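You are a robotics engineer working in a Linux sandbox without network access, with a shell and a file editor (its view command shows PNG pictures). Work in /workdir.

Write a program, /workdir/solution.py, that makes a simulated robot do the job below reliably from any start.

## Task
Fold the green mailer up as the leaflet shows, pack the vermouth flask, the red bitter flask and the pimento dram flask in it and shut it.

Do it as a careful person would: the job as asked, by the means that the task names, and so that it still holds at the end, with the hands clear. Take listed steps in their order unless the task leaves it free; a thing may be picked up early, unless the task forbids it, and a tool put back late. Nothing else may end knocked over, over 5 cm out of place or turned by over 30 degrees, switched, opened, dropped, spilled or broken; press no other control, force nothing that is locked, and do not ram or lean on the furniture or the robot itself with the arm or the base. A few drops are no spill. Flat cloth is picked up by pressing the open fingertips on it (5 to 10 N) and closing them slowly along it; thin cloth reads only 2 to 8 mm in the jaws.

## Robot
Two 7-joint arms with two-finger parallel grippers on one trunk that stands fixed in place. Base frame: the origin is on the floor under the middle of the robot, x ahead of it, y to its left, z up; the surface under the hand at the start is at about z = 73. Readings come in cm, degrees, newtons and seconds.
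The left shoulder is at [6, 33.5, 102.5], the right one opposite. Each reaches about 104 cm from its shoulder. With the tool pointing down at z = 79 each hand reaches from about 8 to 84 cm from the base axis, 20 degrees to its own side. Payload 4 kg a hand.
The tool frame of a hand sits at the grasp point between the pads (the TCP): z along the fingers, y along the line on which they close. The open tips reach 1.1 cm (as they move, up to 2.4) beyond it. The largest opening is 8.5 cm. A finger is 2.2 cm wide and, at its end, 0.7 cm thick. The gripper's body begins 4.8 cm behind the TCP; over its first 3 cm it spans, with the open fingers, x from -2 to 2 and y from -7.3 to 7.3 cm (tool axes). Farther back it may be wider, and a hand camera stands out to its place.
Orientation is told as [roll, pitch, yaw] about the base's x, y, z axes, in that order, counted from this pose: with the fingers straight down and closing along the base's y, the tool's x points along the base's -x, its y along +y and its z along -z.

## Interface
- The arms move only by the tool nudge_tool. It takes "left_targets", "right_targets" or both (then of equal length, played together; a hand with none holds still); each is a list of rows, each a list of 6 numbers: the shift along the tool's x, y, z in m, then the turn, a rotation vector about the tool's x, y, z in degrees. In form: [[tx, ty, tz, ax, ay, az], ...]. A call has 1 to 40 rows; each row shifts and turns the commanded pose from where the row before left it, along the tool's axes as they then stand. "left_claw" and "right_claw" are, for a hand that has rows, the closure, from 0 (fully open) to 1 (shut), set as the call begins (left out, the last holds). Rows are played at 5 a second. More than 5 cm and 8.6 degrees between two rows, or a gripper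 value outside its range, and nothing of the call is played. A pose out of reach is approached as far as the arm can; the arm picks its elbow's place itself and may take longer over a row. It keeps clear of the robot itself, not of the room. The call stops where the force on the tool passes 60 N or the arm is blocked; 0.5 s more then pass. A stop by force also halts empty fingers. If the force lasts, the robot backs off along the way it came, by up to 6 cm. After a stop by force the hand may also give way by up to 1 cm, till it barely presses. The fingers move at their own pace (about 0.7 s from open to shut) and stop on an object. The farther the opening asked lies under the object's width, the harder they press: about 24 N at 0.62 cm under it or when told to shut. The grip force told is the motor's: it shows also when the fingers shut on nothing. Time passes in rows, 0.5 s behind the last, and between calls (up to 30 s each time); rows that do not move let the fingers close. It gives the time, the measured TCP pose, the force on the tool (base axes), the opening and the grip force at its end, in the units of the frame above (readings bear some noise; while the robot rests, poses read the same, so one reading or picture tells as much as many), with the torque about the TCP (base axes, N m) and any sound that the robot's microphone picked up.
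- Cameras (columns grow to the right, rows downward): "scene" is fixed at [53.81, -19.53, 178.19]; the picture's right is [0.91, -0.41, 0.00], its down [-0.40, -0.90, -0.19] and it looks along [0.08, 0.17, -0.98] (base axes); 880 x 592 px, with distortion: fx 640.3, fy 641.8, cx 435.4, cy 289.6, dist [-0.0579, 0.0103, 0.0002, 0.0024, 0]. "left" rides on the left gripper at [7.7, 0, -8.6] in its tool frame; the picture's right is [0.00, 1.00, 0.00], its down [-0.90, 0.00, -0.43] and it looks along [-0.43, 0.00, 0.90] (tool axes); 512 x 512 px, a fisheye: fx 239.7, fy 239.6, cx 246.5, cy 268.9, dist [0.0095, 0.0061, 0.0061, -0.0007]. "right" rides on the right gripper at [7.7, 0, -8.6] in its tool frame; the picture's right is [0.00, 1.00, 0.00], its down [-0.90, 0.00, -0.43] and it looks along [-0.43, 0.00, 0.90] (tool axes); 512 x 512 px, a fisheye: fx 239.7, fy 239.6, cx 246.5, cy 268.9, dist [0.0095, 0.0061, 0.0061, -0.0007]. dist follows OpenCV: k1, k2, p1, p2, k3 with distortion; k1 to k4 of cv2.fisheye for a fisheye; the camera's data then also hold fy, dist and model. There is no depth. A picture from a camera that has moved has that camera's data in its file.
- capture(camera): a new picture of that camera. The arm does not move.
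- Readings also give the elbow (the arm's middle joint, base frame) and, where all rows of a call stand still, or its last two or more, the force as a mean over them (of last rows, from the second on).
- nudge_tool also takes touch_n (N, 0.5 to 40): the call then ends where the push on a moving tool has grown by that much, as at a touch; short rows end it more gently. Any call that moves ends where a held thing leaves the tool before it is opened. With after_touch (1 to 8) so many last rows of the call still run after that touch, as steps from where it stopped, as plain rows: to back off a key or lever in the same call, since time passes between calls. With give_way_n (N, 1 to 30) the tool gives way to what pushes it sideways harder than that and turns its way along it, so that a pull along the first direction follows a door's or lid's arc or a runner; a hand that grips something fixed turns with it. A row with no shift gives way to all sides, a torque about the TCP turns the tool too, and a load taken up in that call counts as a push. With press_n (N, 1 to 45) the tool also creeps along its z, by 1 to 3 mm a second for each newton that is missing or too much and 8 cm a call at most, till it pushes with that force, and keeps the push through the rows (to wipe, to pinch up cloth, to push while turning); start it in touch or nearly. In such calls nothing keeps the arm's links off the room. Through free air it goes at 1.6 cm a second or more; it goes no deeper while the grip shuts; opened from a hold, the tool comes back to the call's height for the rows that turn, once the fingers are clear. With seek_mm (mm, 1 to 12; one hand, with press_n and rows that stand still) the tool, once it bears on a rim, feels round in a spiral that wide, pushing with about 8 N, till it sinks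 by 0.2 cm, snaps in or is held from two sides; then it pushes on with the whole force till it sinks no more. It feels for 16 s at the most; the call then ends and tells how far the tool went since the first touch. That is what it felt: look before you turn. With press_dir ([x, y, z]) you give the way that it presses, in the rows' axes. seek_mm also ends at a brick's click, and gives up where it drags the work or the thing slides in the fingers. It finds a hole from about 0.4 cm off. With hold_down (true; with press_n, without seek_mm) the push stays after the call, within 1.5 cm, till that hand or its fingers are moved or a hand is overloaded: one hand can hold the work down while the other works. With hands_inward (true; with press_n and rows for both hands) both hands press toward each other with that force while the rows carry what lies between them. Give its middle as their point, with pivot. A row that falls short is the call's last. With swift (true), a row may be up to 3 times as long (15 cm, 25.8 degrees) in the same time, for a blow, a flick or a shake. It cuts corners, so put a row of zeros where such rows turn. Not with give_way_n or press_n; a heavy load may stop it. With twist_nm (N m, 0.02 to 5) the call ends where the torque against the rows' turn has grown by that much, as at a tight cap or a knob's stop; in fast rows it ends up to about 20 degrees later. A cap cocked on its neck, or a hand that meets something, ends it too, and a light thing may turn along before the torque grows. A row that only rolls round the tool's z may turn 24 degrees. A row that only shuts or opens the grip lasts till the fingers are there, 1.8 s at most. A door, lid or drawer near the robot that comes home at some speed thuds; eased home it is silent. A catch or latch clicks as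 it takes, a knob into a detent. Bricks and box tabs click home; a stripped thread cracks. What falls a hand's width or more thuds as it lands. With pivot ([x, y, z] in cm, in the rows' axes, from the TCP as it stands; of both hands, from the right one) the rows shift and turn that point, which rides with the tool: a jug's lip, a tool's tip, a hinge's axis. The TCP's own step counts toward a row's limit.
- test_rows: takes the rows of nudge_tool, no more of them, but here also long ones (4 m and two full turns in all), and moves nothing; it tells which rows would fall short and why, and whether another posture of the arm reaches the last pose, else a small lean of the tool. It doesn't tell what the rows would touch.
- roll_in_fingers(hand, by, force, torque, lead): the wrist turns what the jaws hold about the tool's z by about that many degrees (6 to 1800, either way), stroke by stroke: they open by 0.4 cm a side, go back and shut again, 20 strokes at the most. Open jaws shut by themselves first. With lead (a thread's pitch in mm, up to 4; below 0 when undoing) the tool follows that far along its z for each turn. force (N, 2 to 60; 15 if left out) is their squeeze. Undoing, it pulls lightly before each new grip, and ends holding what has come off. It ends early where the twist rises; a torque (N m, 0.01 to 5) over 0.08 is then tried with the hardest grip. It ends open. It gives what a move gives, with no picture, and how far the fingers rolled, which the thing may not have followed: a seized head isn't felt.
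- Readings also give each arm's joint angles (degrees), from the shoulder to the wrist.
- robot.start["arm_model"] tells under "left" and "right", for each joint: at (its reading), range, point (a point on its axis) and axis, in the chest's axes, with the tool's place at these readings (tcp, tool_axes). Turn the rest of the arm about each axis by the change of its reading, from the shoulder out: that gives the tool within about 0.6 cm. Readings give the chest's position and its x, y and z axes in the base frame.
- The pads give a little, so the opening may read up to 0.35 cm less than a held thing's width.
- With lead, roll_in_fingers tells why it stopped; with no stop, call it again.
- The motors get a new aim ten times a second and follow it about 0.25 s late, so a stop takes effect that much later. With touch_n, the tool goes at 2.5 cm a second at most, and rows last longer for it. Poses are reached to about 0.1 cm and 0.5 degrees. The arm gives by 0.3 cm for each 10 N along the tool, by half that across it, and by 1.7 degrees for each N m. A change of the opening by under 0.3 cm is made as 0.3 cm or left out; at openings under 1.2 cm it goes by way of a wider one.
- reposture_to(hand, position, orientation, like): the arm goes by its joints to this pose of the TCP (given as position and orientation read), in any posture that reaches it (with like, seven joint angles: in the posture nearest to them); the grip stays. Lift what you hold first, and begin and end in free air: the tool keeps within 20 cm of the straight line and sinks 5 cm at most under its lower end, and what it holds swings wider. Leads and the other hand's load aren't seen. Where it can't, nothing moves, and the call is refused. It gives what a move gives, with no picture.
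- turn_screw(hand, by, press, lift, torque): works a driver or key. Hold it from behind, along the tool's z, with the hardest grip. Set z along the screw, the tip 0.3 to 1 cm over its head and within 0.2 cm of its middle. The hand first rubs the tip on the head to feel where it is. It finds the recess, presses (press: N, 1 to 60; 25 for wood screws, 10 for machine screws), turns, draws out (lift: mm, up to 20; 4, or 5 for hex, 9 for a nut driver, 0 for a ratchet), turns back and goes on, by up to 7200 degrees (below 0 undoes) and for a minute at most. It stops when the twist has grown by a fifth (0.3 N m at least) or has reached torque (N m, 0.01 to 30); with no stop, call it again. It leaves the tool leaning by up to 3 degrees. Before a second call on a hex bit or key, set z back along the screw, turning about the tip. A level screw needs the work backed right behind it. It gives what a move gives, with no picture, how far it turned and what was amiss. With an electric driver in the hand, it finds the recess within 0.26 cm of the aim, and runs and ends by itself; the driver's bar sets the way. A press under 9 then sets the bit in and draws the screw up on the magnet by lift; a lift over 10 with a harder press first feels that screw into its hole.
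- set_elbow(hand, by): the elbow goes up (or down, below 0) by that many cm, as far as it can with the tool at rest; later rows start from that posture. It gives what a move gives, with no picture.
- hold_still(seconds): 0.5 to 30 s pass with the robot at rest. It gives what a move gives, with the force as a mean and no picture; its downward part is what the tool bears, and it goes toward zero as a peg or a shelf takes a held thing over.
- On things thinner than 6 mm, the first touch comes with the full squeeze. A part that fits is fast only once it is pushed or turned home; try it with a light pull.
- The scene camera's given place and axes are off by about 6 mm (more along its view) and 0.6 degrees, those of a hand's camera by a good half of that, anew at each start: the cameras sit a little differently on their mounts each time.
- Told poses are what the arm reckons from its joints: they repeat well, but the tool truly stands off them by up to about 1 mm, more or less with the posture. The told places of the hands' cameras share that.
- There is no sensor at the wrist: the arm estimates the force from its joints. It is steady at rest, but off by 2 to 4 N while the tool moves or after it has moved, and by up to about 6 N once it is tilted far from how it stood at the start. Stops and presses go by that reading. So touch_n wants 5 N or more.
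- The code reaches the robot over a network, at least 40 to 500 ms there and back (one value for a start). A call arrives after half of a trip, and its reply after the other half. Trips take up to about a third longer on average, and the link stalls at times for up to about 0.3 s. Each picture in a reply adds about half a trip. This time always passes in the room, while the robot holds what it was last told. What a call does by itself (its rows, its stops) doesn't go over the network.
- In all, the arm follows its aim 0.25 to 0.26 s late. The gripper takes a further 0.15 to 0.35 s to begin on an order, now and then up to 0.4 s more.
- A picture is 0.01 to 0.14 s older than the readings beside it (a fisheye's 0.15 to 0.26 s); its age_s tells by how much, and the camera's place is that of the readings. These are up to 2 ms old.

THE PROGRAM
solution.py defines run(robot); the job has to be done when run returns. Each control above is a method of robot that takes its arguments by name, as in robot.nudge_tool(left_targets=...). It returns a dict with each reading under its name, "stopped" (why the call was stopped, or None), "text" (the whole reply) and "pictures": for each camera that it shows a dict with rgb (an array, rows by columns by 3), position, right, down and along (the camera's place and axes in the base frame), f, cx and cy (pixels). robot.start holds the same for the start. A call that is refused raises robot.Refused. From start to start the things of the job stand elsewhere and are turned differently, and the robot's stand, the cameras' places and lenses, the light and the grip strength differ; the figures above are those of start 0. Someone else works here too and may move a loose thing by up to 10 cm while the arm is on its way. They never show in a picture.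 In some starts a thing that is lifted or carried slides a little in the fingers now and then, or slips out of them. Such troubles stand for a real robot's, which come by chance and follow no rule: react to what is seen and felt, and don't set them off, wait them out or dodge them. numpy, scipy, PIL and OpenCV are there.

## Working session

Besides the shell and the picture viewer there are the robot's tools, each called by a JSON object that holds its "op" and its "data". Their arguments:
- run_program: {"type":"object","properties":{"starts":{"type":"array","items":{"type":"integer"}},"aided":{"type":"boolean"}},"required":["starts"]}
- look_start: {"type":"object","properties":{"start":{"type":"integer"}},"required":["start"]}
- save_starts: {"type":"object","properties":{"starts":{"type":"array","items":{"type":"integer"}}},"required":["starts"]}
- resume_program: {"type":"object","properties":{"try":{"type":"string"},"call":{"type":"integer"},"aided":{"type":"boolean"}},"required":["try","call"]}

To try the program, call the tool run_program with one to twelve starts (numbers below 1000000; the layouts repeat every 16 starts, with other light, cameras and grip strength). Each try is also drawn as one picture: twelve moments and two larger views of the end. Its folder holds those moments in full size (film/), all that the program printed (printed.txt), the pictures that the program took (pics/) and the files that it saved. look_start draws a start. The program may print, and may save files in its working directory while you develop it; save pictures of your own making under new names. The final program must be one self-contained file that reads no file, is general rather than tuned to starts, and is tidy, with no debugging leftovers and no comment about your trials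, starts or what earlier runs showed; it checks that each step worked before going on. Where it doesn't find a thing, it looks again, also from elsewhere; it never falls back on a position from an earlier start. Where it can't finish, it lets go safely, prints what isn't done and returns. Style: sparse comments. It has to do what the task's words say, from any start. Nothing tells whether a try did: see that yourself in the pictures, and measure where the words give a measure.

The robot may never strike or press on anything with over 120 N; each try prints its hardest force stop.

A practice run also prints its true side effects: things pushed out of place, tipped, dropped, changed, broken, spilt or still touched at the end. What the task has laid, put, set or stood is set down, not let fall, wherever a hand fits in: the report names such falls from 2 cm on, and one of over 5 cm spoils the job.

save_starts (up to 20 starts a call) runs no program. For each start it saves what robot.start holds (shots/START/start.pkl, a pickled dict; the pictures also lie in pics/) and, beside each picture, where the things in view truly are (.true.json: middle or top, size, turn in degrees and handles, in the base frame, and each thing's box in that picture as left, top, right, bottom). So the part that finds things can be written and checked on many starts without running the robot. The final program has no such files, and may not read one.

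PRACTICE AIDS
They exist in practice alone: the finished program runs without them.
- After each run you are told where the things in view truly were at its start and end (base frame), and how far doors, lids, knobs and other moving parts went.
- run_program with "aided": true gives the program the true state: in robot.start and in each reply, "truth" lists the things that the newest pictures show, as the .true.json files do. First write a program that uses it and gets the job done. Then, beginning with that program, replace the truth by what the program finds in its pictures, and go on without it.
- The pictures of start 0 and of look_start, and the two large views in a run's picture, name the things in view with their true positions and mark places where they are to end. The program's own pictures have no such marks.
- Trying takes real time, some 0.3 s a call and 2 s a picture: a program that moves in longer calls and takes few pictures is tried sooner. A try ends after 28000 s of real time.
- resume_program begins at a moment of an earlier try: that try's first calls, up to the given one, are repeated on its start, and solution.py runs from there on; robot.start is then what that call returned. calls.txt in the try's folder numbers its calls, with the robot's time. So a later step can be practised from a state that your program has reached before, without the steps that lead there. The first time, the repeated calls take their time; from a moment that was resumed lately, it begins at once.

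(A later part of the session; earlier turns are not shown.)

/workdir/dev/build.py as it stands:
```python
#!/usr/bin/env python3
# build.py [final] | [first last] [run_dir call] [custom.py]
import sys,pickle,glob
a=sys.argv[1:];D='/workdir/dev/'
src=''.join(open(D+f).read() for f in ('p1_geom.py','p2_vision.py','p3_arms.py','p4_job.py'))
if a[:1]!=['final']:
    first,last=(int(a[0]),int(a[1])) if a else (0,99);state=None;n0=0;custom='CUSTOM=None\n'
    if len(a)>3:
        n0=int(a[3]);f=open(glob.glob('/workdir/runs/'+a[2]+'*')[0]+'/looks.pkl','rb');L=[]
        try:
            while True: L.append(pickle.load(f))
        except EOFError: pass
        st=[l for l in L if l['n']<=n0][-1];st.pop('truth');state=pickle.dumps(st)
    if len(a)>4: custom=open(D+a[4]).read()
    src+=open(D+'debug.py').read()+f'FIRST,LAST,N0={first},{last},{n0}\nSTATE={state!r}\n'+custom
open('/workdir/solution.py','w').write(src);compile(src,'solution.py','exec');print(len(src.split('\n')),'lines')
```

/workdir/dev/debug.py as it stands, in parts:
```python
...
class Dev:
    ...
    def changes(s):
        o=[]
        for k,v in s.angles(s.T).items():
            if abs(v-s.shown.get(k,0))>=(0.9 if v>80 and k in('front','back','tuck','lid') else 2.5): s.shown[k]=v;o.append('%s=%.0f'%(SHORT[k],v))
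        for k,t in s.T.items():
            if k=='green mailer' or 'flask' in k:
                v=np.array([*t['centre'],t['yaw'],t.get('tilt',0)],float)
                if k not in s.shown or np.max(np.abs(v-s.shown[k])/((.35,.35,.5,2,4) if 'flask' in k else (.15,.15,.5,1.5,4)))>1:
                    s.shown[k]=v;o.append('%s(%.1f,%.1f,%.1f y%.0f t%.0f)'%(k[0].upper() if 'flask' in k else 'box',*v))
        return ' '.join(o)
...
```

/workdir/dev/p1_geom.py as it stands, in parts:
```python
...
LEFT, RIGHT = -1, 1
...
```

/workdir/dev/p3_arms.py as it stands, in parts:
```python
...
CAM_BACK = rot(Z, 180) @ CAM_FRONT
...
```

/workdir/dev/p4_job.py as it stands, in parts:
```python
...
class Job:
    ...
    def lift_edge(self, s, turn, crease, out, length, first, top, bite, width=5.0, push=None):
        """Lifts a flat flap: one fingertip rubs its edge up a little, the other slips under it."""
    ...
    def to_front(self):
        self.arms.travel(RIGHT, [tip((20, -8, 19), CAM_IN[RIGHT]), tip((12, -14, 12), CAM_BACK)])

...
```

```bash
cd /workdir; for k in 3 15; do echo "--- $k"; awk '/==== step 1 /,/NONE/' runs/046_start$k/log.txt | cut -c1-150 | head -42; done; for d in runs/046*; do echo $d $(awk '/==== step 1 /,/==== step 2/' $d/log.txt | grep -E "lift_edge" | head -4| tail -2 | cut -d' ' -f3-| cut -c1-90); done
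```

```text
--- 3
==== step 1 from call 83 [-90, 82, -108, 112, 39, 74, 162] [-38, 36, -77, 134, 22, 2, 138]
84 pin:799 l 2.6,8.6,3.3 f-2,-2,-2 w0.0 |  
85 pin:800 l 2.5,8.6,2.8 f-9,-8,36 w0.0 |  
## look n=88 t=143 sup 0.98 err -0.12,-0.13,0.5 
89 to_front:1109 r 11.9,-14.0,14.4 f-1,-1,2 w0.0 |  
90 lift_edge:1087 r 4.8,-13.2,4.2 f-0,-1,2 w5.0 |  
91 lift_edge:1088 r 4.8,-12.7,2.3 f-1,-1,2 w5.0 |  
92 lift_edge:1103 r 5.0,-5.8,14.0 f-2,0,2 w5.0 | F=11 B=7 box(39.4,17.9,73.9 y-90 t7) 
93 lift_edge:1106 r 4.9,-14.8,5.7 f0,-2,2 w5.0 |  
94 break_back_crease:1120 l 2.5,8.9,2.8 f-5,0,12 w0.0 |  
95 from_front:1112 r 21.6,-1.9,22.6 f-1,0,2 w5.0 |  
96 break_back_crease:1122 l -21.6,-2.3,22.3 f-2,-2,0 w0.0 | box(39.2,18.0,73.1 y-90 t0) 
97 pin:799 l -10.2,-4.3,2.9 f-3,-1,0 w0.0 |  
98 pin:800 l -10.3,-4.3,2.3 f-8,1,35 w0.0 |  
## look n=101 t=179 sup 0.87 err 0.04,0.01,-0.1 F 0/11 B 8/8
>> fold the back wall up: the lid has not come off the table
102 withdraw:769 l -15.4,-4.4,5.2 f-2,-2,-1 w0.0 | box(38.9,18.5,73.1 y-91 t0) 
103 withdraw:773 l -15.5,-4.4,25.0 f-5,-2,-2 w0.0 |  
104 withdraw:776 l -21.8,-2.2,22.5 f-2,-3,-2 w0.0 |  
## look n=107 t=187 sup 0.97 err 0.01,-0.06,0.1 B 9/?
108 pin:799 l 2.8,8.5,3.4 f-2,-1,-0 w0.0 | box(39.0,18.5,73.7 y-91 t6) 
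109 pin:800 l 2.8,8.5,2.8 f-7,-7,35 w0.0 | B=10 
## look n=112 t=194 sup 0.26 err -0.09,-0.06,0.1 F 0/11
>> fold the back wall up: the mailer is not seen as expected
113 withdraw:769 l -0.7,8.6,7.2 f-1,-2,-1 w0.0 | box(38.9,18.5,73.1 y-91 t0) 
114 withdraw:773 l -0.6,8.5,25.0 f-3,0,0 w0.0 |  
115 withdraw:776 l -21.3,-2.1,22.6 f-2,0,-1 w0.0 |  
## look n=118 t=202 sup 0.96 err 0.00,-0.04,0.1 B 10/?
119 pin:799 l 2.6,8.6,3.3 f-0,-1,0 w0.0 | box(39.0,18.5,74.1 y-91 t9) 
120 pin:800 l 2.6,8.6,2.8 f-5,-6,35 w0.0 |  
## look n=123 t=208 sup 0.25 err -0.10,-0.04,0.1 F 0/11
>> fold the back wall up: the mailer is not seen as expected
124 withdraw:769 l -0.9,8.6,7.2 f-2,-1,-1 w0.0 | box(38.9,18.5,73.1 y-91 t0) 
125 withdraw:773 l -0.9,8.7,25.1 f-2,-2,-2 w0.0 |  
126 withdraw:776 l -21.3,-2.1,22.4 f-2,-1,-1 w0.0 |  
## look n=129 t=217 sup 0.96 err 0.00,-0.03,0.1 B 11/?
==== FAILED Failed('could not fold the back wall up') 
--- 15
==== step 1 from call 59 [-86, 80, -106, 111, 39, 70, 163] [-42, 40, -78, 131, 25, 7, 140]
60 pin:799 l 2.7,8.5,3.2 f2,0,-1 w0.0 |  
61 pin:800 l 2.6,8.5,2.8 f-4,-9,35 w0.0 |  
## look n=64 t=101 sup 0.97 err -0.00,-0.08,0.2 
65 to_front:1109 r 12.0,-14.1,14.4 f1,-1,-0 w0.0 |  
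66 lift_edge:1087 r 5.0,-13.3,4.1 f0,-0,-1 w5.0 |  
67 lift_edge:1088 r 4.9,-12.8,2.1 f1,-1,0 w5.0 |  
68 lift_edge:1103 r 5.0,-5.9,13.8 f2,-2,-1 w5.0 | F=10 B=6 box(42.2,15.6,73.7 y-90 t6) 
69 lift_edge:1106 r 5.0,-15.0,5.5 f1,-1,1 w5.0 |  
70 break_back_crease:1120 l 2.6,8.8,2.8 f-1,1,14 w0.0 |  
71 from_front:1112 r 21.3,-2.0,22.7 f2,0,0 w5.0 |  
72 break_back_crease:1122 l -22.1,-2.7,22.0 f2,-1,-4 w0.0 | box(41.9,15.5,73.2 y-90 t0) 
73 pin:799 l -10.4,-4.3,2.8 f2,-2,-3 w0.0 |  
74 pin:800 l -10.3,-4.3,2.3 f-2,-1,33 w0.0 |  
## look n=77 t=137 sup 0.87 err 0.07,-0.04,0.5 F 0/10 B 7/7
>> fold the back wall up: the lid has not come off the table
78 withdraw:769 l -15.6,-4.0,5.0 f2,-2,-3 w0.0 | box(41.6,17.0,73.2 y-91 t0) 
79 withdraw:773 l -15.6,-4.0,25.0 f2,-1,-3 w0.0 |  
80 withdraw:776 l -22.3,-2.3,22.5 f1,-1,-1 w0.0 |  
## look n=83 t=144 sup 0.97 err -0.01,-0.11,0.5 B 7/?
84 pin:799 l 2.7,8.5,3.2 f3,-2,-2 w0.0 |  
85 pin:800 l 2.6,8.4,2.8 f-5,-8,35 w0.0 | box(41.7,17.0,74.0 y-91 t8) 
## look n=88 t=153 sup 0.39 err -0.11,-0.11,0.5 F 0/10
>> fold the back wall up: the mailer is not seen as expected
89 withdraw:769 l -0.9,8.4,7.2 f0,1,-3 w0.0 | box(41.5,17.2,73.1 y-91 t0) 
90 withdraw:773 l -0.8,8.5,25.0 f2,-1,-2 w0.0 |  
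91 withdraw:776 l -20.8,-2.1,22.7 f2,0,-2 w0.0 |  
## look n=94 t=162 sup 0.97 err 0.04,-0.10,0.5 B 8/?
95 pin:799 l 2.7,8.5,3.2 f2,-0,-3 w0.0 | box(41.6,17.2,73.9 y-91 t8) 
96 pin:800 l 2.6,8.6,2.8 f-4,-8,36 w0.0 | B=8 
## look n=99 t=170 sup 0.37 err -0.06,-0.10,0.5 F 0/10
>> fold the back wall up: the mailer is not seen as expected
100 withdraw:769 l -0.9,8.6,7.1 f2,-1,-2 w0.0 | box(41.5,17.2,73.1 y-91 t0) 
101 withdraw:773 l -0.8,8.6,25.0 f1,-0,-1 w0.0 |  
102 withdraw:776 l -20.5,-2.1,22.6 f2,-2,-3 w0.0 |  
## look n=105 t=179 sup 0.97 err 0.03,-0.10,0.5 B 9/?
==== FAILED Failed('could not fold the back wall up') 
runs/046_start1 r 5.0,-6.0,13.8 f-1,-4,-0 w5.0 | F=5 B=50 ro=3 box(44.9,13.6,77.7 y-90 t50) r 5.0,-15.0,5.6 f-1,1,-1 w5.0 | F=1 B=18 box(43.1,13.6,75.0 y-90 t18)
runs/046_start10 r 5.0,-6.0,13.8 f-0,-4,-0 w5.0 | F=7 B=48 lo=4 ro=4 box(44.5,13.1,77.5 y-83 t48) r 5.1,-14.9,5.5 f-2,-2,0 w5.0 | F=1 B=17 box(42.8,12.9,74.8 y-83 t17)
runs/046_start11 r 4.9,-6.3,14.0 f2,-8,8 w5.1 | F=38 B=36 lo=4 ro=4 box(46.0,13.4,76.6 y-89 t36) r 5.0,-14.9,5.5 f-0,1,2 w4.9 | F=16 B=14 box(45.1,13.4,74.6 y-89 t14) LEFT
runs/046_start12 r 5.0,-6.0,13.8 f1,-4,1 w5.0 | F=5 B=50 ro=3 box(44.6,15.9,77.7 y-92 t50) r 5.0,-14.9,5.5 f1,1,-0 w5.0 | F=1 B=18 box(42.8,15.9,75.0 y-91 t18)
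runs/046_start13 r 5.1,-6.0,13.7 f-1,-5,-0 w5.1 | F=6 B=49 lo=3 ro=4 box(46.4,12.3,77.7 y-85 t49) r 5.1,-14.9,5.5 f-0,2,-0 w5.1 | F=1 B=18 box(44.6,12.2,74.9 y-85 t18)
runs/046_start15 r 5.0,-5.9,13.8 f2,-2,-1 w5.0 | F=10 B=6 box(42.2,15.6,73.7 y-90 t6) r 5.0,-15.0,5.5 f1,-1,1 w5.0 |
runs/046_start2 r 5.0,-5.9,13.7 f1,-5,-0 w5.0 | F=5 B=50 ro=3 box(45.8,13.0,77.7 y-91 t50) r 5.0,-14.9,5.5 f1,1,-0 w5.0 | F=1 B=18 box(43.9,13.0,75.0 y-91 t18)
runs/046_start3 r 5.0,-5.8,14.0 f-2,0,2 w5.0 | F=11 B=7 box(39.4,17.9,73.9 y-90 t7) r 4.9,-14.8,5.7 f0,-2,2 w5.0 |
runs/046_start4 r 5.0,-6.0,14.0 f0,-3,0 w5.0 | F=6 B=50 lo=3 ro=4 box(40.8,18.2,77.7 y-87 t50) r 4.9,-14.9,5.6 f1,1,0 w5.0 | F=1 B=18 box(38.9,18.1,74.9 y-87 t18)
runs/046_start5 r 5.0,-6.0,13.7 f-2,-4,-0 w5.0 | F=7 B=48 lo=4 ro=4 box(42.9,15.3,77.5 y-88 t48) r 5.0,-14.9,5.4 f-0,1,0 w5.0 | F=1 B=17 box(41.2,15.2,74.9 y-88 t17)
runs/046_start6 r 5.1,-5.9,13.7 f0,-2,-1 w5.0 | F=7 B=48 lo=4 ro=4 box(45.2,14.3,77.6 y-82 t48) r 5.0,-15.0,5.4 f-2,0,0 w5.0 | F=1 B=18 box(43.6,14.1,74.9 y-82 t18)
runs/046_start7 r 5.0,-5.9,13.8 f2,-4,-0 w5.0 | F=6 B=50 lo=3 ro=3 box(43.4,18.0,77.7 y-89 t50) r 5.1,-14.9,5.5 f2,-1,1 w5.0 | F=1 B=18 box(41.5,18.0,75.0 y-89 t18)
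```

```bash
cd /workdir; for d in runs/046*; do echo $d $(awk '/==== step 1 /,/==== step 2/' $d/log.txt | grep -E "## look|lift_edge:1088" | head -2 | cut -d' ' -f3-| cut -c1-90); done
cat > dev/c1.py <<'E'
def CUSTOM(job):
    a=job.arms;mv=a.move
    def move(s,path,*x,**k):
        if len(path)<12: return mv(s,path,*x,**k)
        for p in path: mv(s,[p],*x,**k)
    a.move=move
    job.to_front()
    job.lift_edge(RIGHT, CAM_BACK, np.array([5, 5.9, 0]), -Y, 17.3, 1.6, 52, 0.5)
E
sed -i 's/(0.9 if v>80 and k in/(0.9 if (v>80 or v<60) and k in/' dev/debug.py
python3 dev/build.py 99 99 046_start15 64 c1.py
```

```text
runs/046_start1 n=72 t=124 sup 0.98 err 0.03,-0.10,0.5 r 4.8,-12.8,2.2 f-1,-1,1 w5.0 |
runs/046_start10 n=72 t=102 sup 0.98 err -0.04,-0.08,0.3 r 4.9,-12.7,2.1 f-1,-2,-1 w5.0 |
runs/046_start11 n=72 t=137 sup 0.98 err -0.04,-0.12,0.2 r 4.9,-12.8,2.1 f2,-1,2 w5.0 |
runs/046_start12 n=76 t=124 sup 0.98 err 0.05,-0.16,0.5 r 4.9,-12.8,2.1 f-1,-2,1 w5.0 |
runs/046_start13 n=55 t=98 sup 0.98 err 0.04,0.03,-0.3 r 5.0,-12.7,2.1 f-0,-1,3 w5.1 |
runs/046_start15 n=64 t=101 sup 0.97 err -0.00,-0.08,0.2 r 4.9,-12.8,2.1 f1,-1,0 w5.0 |
runs/046_start2 n=62 t=84 sup 0.98 err 0.07,0.05,0.4 r 4.9,-12.8,2.1 f-0,-3,1 w5.0 |
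runs/046_start3 n=88 t=143 sup 0.98 err -0.12,-0.13,0.5 r 4.8,-12.7,2.3 f-1,-1,2 w5.0 |
runs/046_start4 n=98 t=152 sup 0.98 err -0.04,0.04,-0.5 r 4.8,-12.7,2.2 f1,-0,-1 w5.0 |
runs/046_start5 n=52 t=118 sup 0.97 err -0.15,-0.04,-0.7 r 4.9,-12.7,2.1 f-2,-2,2 w5.0 |
runs/046_start6 n=65 t=105 sup 0.98 err -0.09,-0.15,0.4 r 4.9,-12.8,2.1 f-2,2,1 w5.1 |
runs/046_start7 n=76 t=129 sup 0.98 err 0.01,0.00,-0.2 r 4.9,-12.8,2.1 f1,-2,3 w5.0 |
1544 lines
```

{"op": "resume_program", "data": {"try": "046_start15", "call": 64, "aided": true}}

```text
start 15: the program ran to its end; ended at 134 s after 23 calls; force stops 0; side effects: kit box back is still touched; picture: runs/047_start15/film.png
truly, at the start (base frame, cm): green mailer middle [35.5, 15.2, 73.1], turned -101.0 degrees; vermouth flask middle [49.9, -30.6, 74.1], turned 149.0 degrees; green mailer inside top [35.9, 15.1, 73.3], turned -101.0 degrees; red bitter flask middle [35.5, -25.7, 74.1], turned 79.0 degrees; pimento dram flask middle [39.6, -14.8, 74.1], turned -65.0 degrees; green mailer back wall middle [44.0, 13.5, 73.1], turned to -0.0 degrees (shut 90.0, open 0.0); green mailer lid middle [52.3, 11.8, 73.1], turned to -0.0 degrees (shut 90.0, open 0.0); green mailer right back ear middle [41.5, 1.7, 73.1], turned to 0.0 degrees (shut 90.0, open 0.0); green mailer right lid wing middle [50.4, 1.3, 73.1], turned to 0.0 degrees (shut 90.0, open 0.0); green mailer left back ear middle [46.2, 25.4, 73.1], turned to 0.0 degrees (shut 90.0, open 0.0); green mailer right outer wall middle [33.1, 2.8, 73.1], turned to -0.0 degrees (shut 90.0, open 0.0); green mailer left lid wing middle [54.6, 22.3, 73.1], turned to 0.0 degrees (shut 90.0, open 0.0); green mailer tuck flap middle [60.3, 10.2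, 73.1], turned to -0.0 degrees (shut 90.0, open 0.0); green mailer right wall top middle [32.5, -0.2, 73.1], turned to 0.0 degrees (shut 90.0, open 0.0); green mailer left outer wall middle [38.0, 27.5, 73.1], turned to -0.0 degrees (shut 90.0, open 0.0); green mailer front wall middle [27.1, 16.9, 73.1], turned to 0.0 degrees (shut 90.0, open 0.0)
truly, at the end (base frame, cm): green mailer middle [42.4, 15.6, 73.8], turned -90.0 degrees; vermouth flask middle [49.9, -30.6, 74.1], turned 149.0 degrees; green mailer inside top [42.8, 15.6, 73.9], turned -90.0 degrees; red bitter flask middle [35.5, -25.7, 74.1], turned 79.0 degrees; pimento dram flask middle [40.4, -17.0, 74.1], turned -90.0 degrees; green mailer back wall middle [51.0, 15.5, 73.1], turned to 6.7 degrees (shut 90.0, open 0.0); green mailer front wall middle [33.9, 15.6, 75.4], turned to 11.5 degrees (shut 90.0, open 0.0); green mailer lid middle [59.5, 15.5, 73.2], turned to 0.1 degrees (shut 90.0, open 0.0); green mailer right back ear middle [50.8, 3.4, 73.2], turned to 0.4 degrees (shut 90.0, open 0.0); green mailer right front ear middle [33.9, 3.5, 75.4], turned to 0.0 degrees (shut 90.0, open 0.0); green mailer right lid wing middle [59.6, 4.7, 73.2], turned to 0.2 degrees (shut 90.0, open 0.0); green mailer right outer wall middle [42.3, 3.0, 73.9], turned to 1.5 degrees (shut 90.0, open 0.0); green mailer left back ear middle [50.9, 27.6, 73.2], turned to 0.1 degrees (shut 90.0, open 0.0); green mailer right wall top middle [42.3, -0.1, 74.0], turned to -0.0 degrees (shut 90.0, open 0.0); green mailer left lid wing middle [59.7, 26.2, 73.2], turned to 0.1 degrees (shut 90.0, open 0.0); green mailer tuck flap middle [67.6, 15.4, 73.2], turned to -0.0 degrees (shut 90.0, open 0.0)
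truly, parts that move: green mailer back wall turns from 90 (shut) to 0 (open) degrees: -0 at the start, -0 to 33.3 on the way, 6.7 at the end; green mailer lid turns from 90 (shut) to 0 (open) degrees: -0 at the start, -0 to 0.1 on the way, 0.1 at the end; green mailer right back ear turns from 90 (shut) to 0 (open) degrees: 0 at the start, 0 to 0.4 on the way, 0.4 at the end; green mailer right lid wing turns from 90 (shut) to 0 (open) degrees: 0 at the start, 0 to 0.2 on the way, 0.2 at the end; green mailer left back ear turns from 90 (shut) to 0 (open) degrees: 0 at the start, 0 to 0.1 on the way, 0.1 at the end; green mailer right outer wall turns from 90 (shut) to 0 (open) degrees: -0 at the start, -0 to 4.5 on the way, 1.5 at the end; green mailer left lid wing turns from 90 (shut) to 0 (open) degrees: 0 at the start, 0 to 0.1 on the way, 0.1 at the end; green mailer tuck flap turns from 90 (shut) to 0 (open) degrees: -0 at the start, -0 to -0 on the way, -0 at the end
```

```bash
cd /workdir; cat runs/047*/log.txt | cut -c1-150
```

```text
65 to_front:1109 r 12.0,-14.0,14.4 f1,-1,-1 w0.0 | box(41.9,15.7,73.2 y-91 t0) V(49.9,-30.6,74.1 y149 t0) R(35.5,-25.7,74.1 y79 t0) P(40.4,-17.0,74.1 
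66 lift_edge:1087 r 4.9,-13.3,4.1 f1,-0,-0 w5.0 |  
67 move:1539 r 4.8,-12.8,2.1 f2,-1,-1 w5.0 |  
68 move:1540 r 4.7,-12.8,2.2 f0,-6,2 w5.0 |  
69 move:1540 r 4.7,-12.8,2.2 f-1,-7,1 w5.0 |  
70 move:1540 r 5.1,-12.5,2.5 f0,-0,-0 w5.0 |  
71 move:1540 r 5.4,-12.5,2.9 f1,0,1 w5.0 |  
72 move:1540 r 5.4,-12.5,2.9 f1,0,1 w5.0 |  
73 move:1540 r 5.5,-12.3,2.8 f2,-2,0 w5.0 |  
74 move:1540 r 5.6,-12.4,2.8 f2,-8,2 w5.0 |  
75 move:1540 r 5.8,-12.7,2.8 f2,-8,3 w5.0 |  
76 move:1540 r 5.4,-12.8,3.0 f4,-11,-0 w5.1 | B=4 box(42.2,15.5,73.5 y-90 t4) 
77 move:1540 r 5.4,-12.6,4.3 f6,-13,0 w5.1 | F=3 B=8 
78 move:1540 r 5.3,-12.2,5.7 f5,-14,2 w5.1 | F=6 B=11 box(42.3,15.5,74.3 y-90 t11) 
79 move:1540 r 5.2,-11.7,7.2 f5,-15,3 w5.1 | F=9 B=16 ro=3 
80 move:1540 r 5.1,-11.1,8.4 f6,-15,4 w5.1 | F=10 B=20 box(42.6,15.5,75.1 y-90 t20) 
81 move:1540 r 5.0,-10.4,9.8 f6,-17,6 w5.1 | B=24 box(42.8,15.6,75.6 y-90 t24) 
82 move:1540 r 4.9,-9.6,11.1 f3,-15,6 w5.1 | F=12 B=29 lo=4 box(43.1,15.6,76.0 y-90 t29) 
83 move:1540 r 4.8,-8.8,12.3 f3,-14,10 w5.1 | F=14 B=33 box(43.3,15.6,76.4 y-90 t33) 
84 move:1540 r 4.9,-7.4,13.2 f3,-10,8 w5.1 | F=31 
85 move:1540 r 5.0,-6.1,13.6 f1,-2,0 w5.0 | F=12 B=7 box(42.4,15.6,73.8 y-90 t7) LEFT
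86 move:1540 r 5.0,-5.8,13.8 f1,-1,-2 w5.0 |  
87 lift_edge:1106 r 5.0,-14.8,5.6 f2,-2,-1 w5.0 |  
==== END at 87
```

```bash
cd /workdir; wc -l dev/p*.py; cat dev/build.py
```

```text
  110 dev/p1_geom.py
  283 dev/p2_vision.py
  167 dev/p3_arms.py
  883 dev/p4_job.py
 1443 total
#!/usr/bin/env python3
# build.py [final] | [first last] [run_dir call] [custom.py]
import sys,pickle,glob
a=sys.argv[1:];D='/workdir/dev/'
src=''.join(open(D+f).read() for f in ('p1_geom.py','p2_vision.py','p3_arms.py','p4_job.py'))
if a[:1]!=['final']:
    first,last=(int(a[0]),int(a[1])) if a else (0,99);state=None;n0=0;custom='CUSTOM=None\n'
    if len(a)>3:
        n0=int(a[3]);f=open(glob.glob('/workdir/runs/'+a[2]+'*')[0]+'/looks.pkl','rb');L=[]
        try:
            while True: L.append(pickle.load(f))
        except EOFError: pass
        st=[l for l in L if l['n']<=n0][-1];st.pop('truth');state=pickle.dumps(st)
    if len(a)>4: custom=open(D+a[4]).read()
    src+=open(D+'debug.py').read()+f'FIRST,LAST,N0={first},{last},{n0}\nSTATE={state!r}\n'+custom
open('/workdir/solution.py','w').write(src);compile(src,'solution.py','exec');print(len(src.split('\n')),'lines')
```

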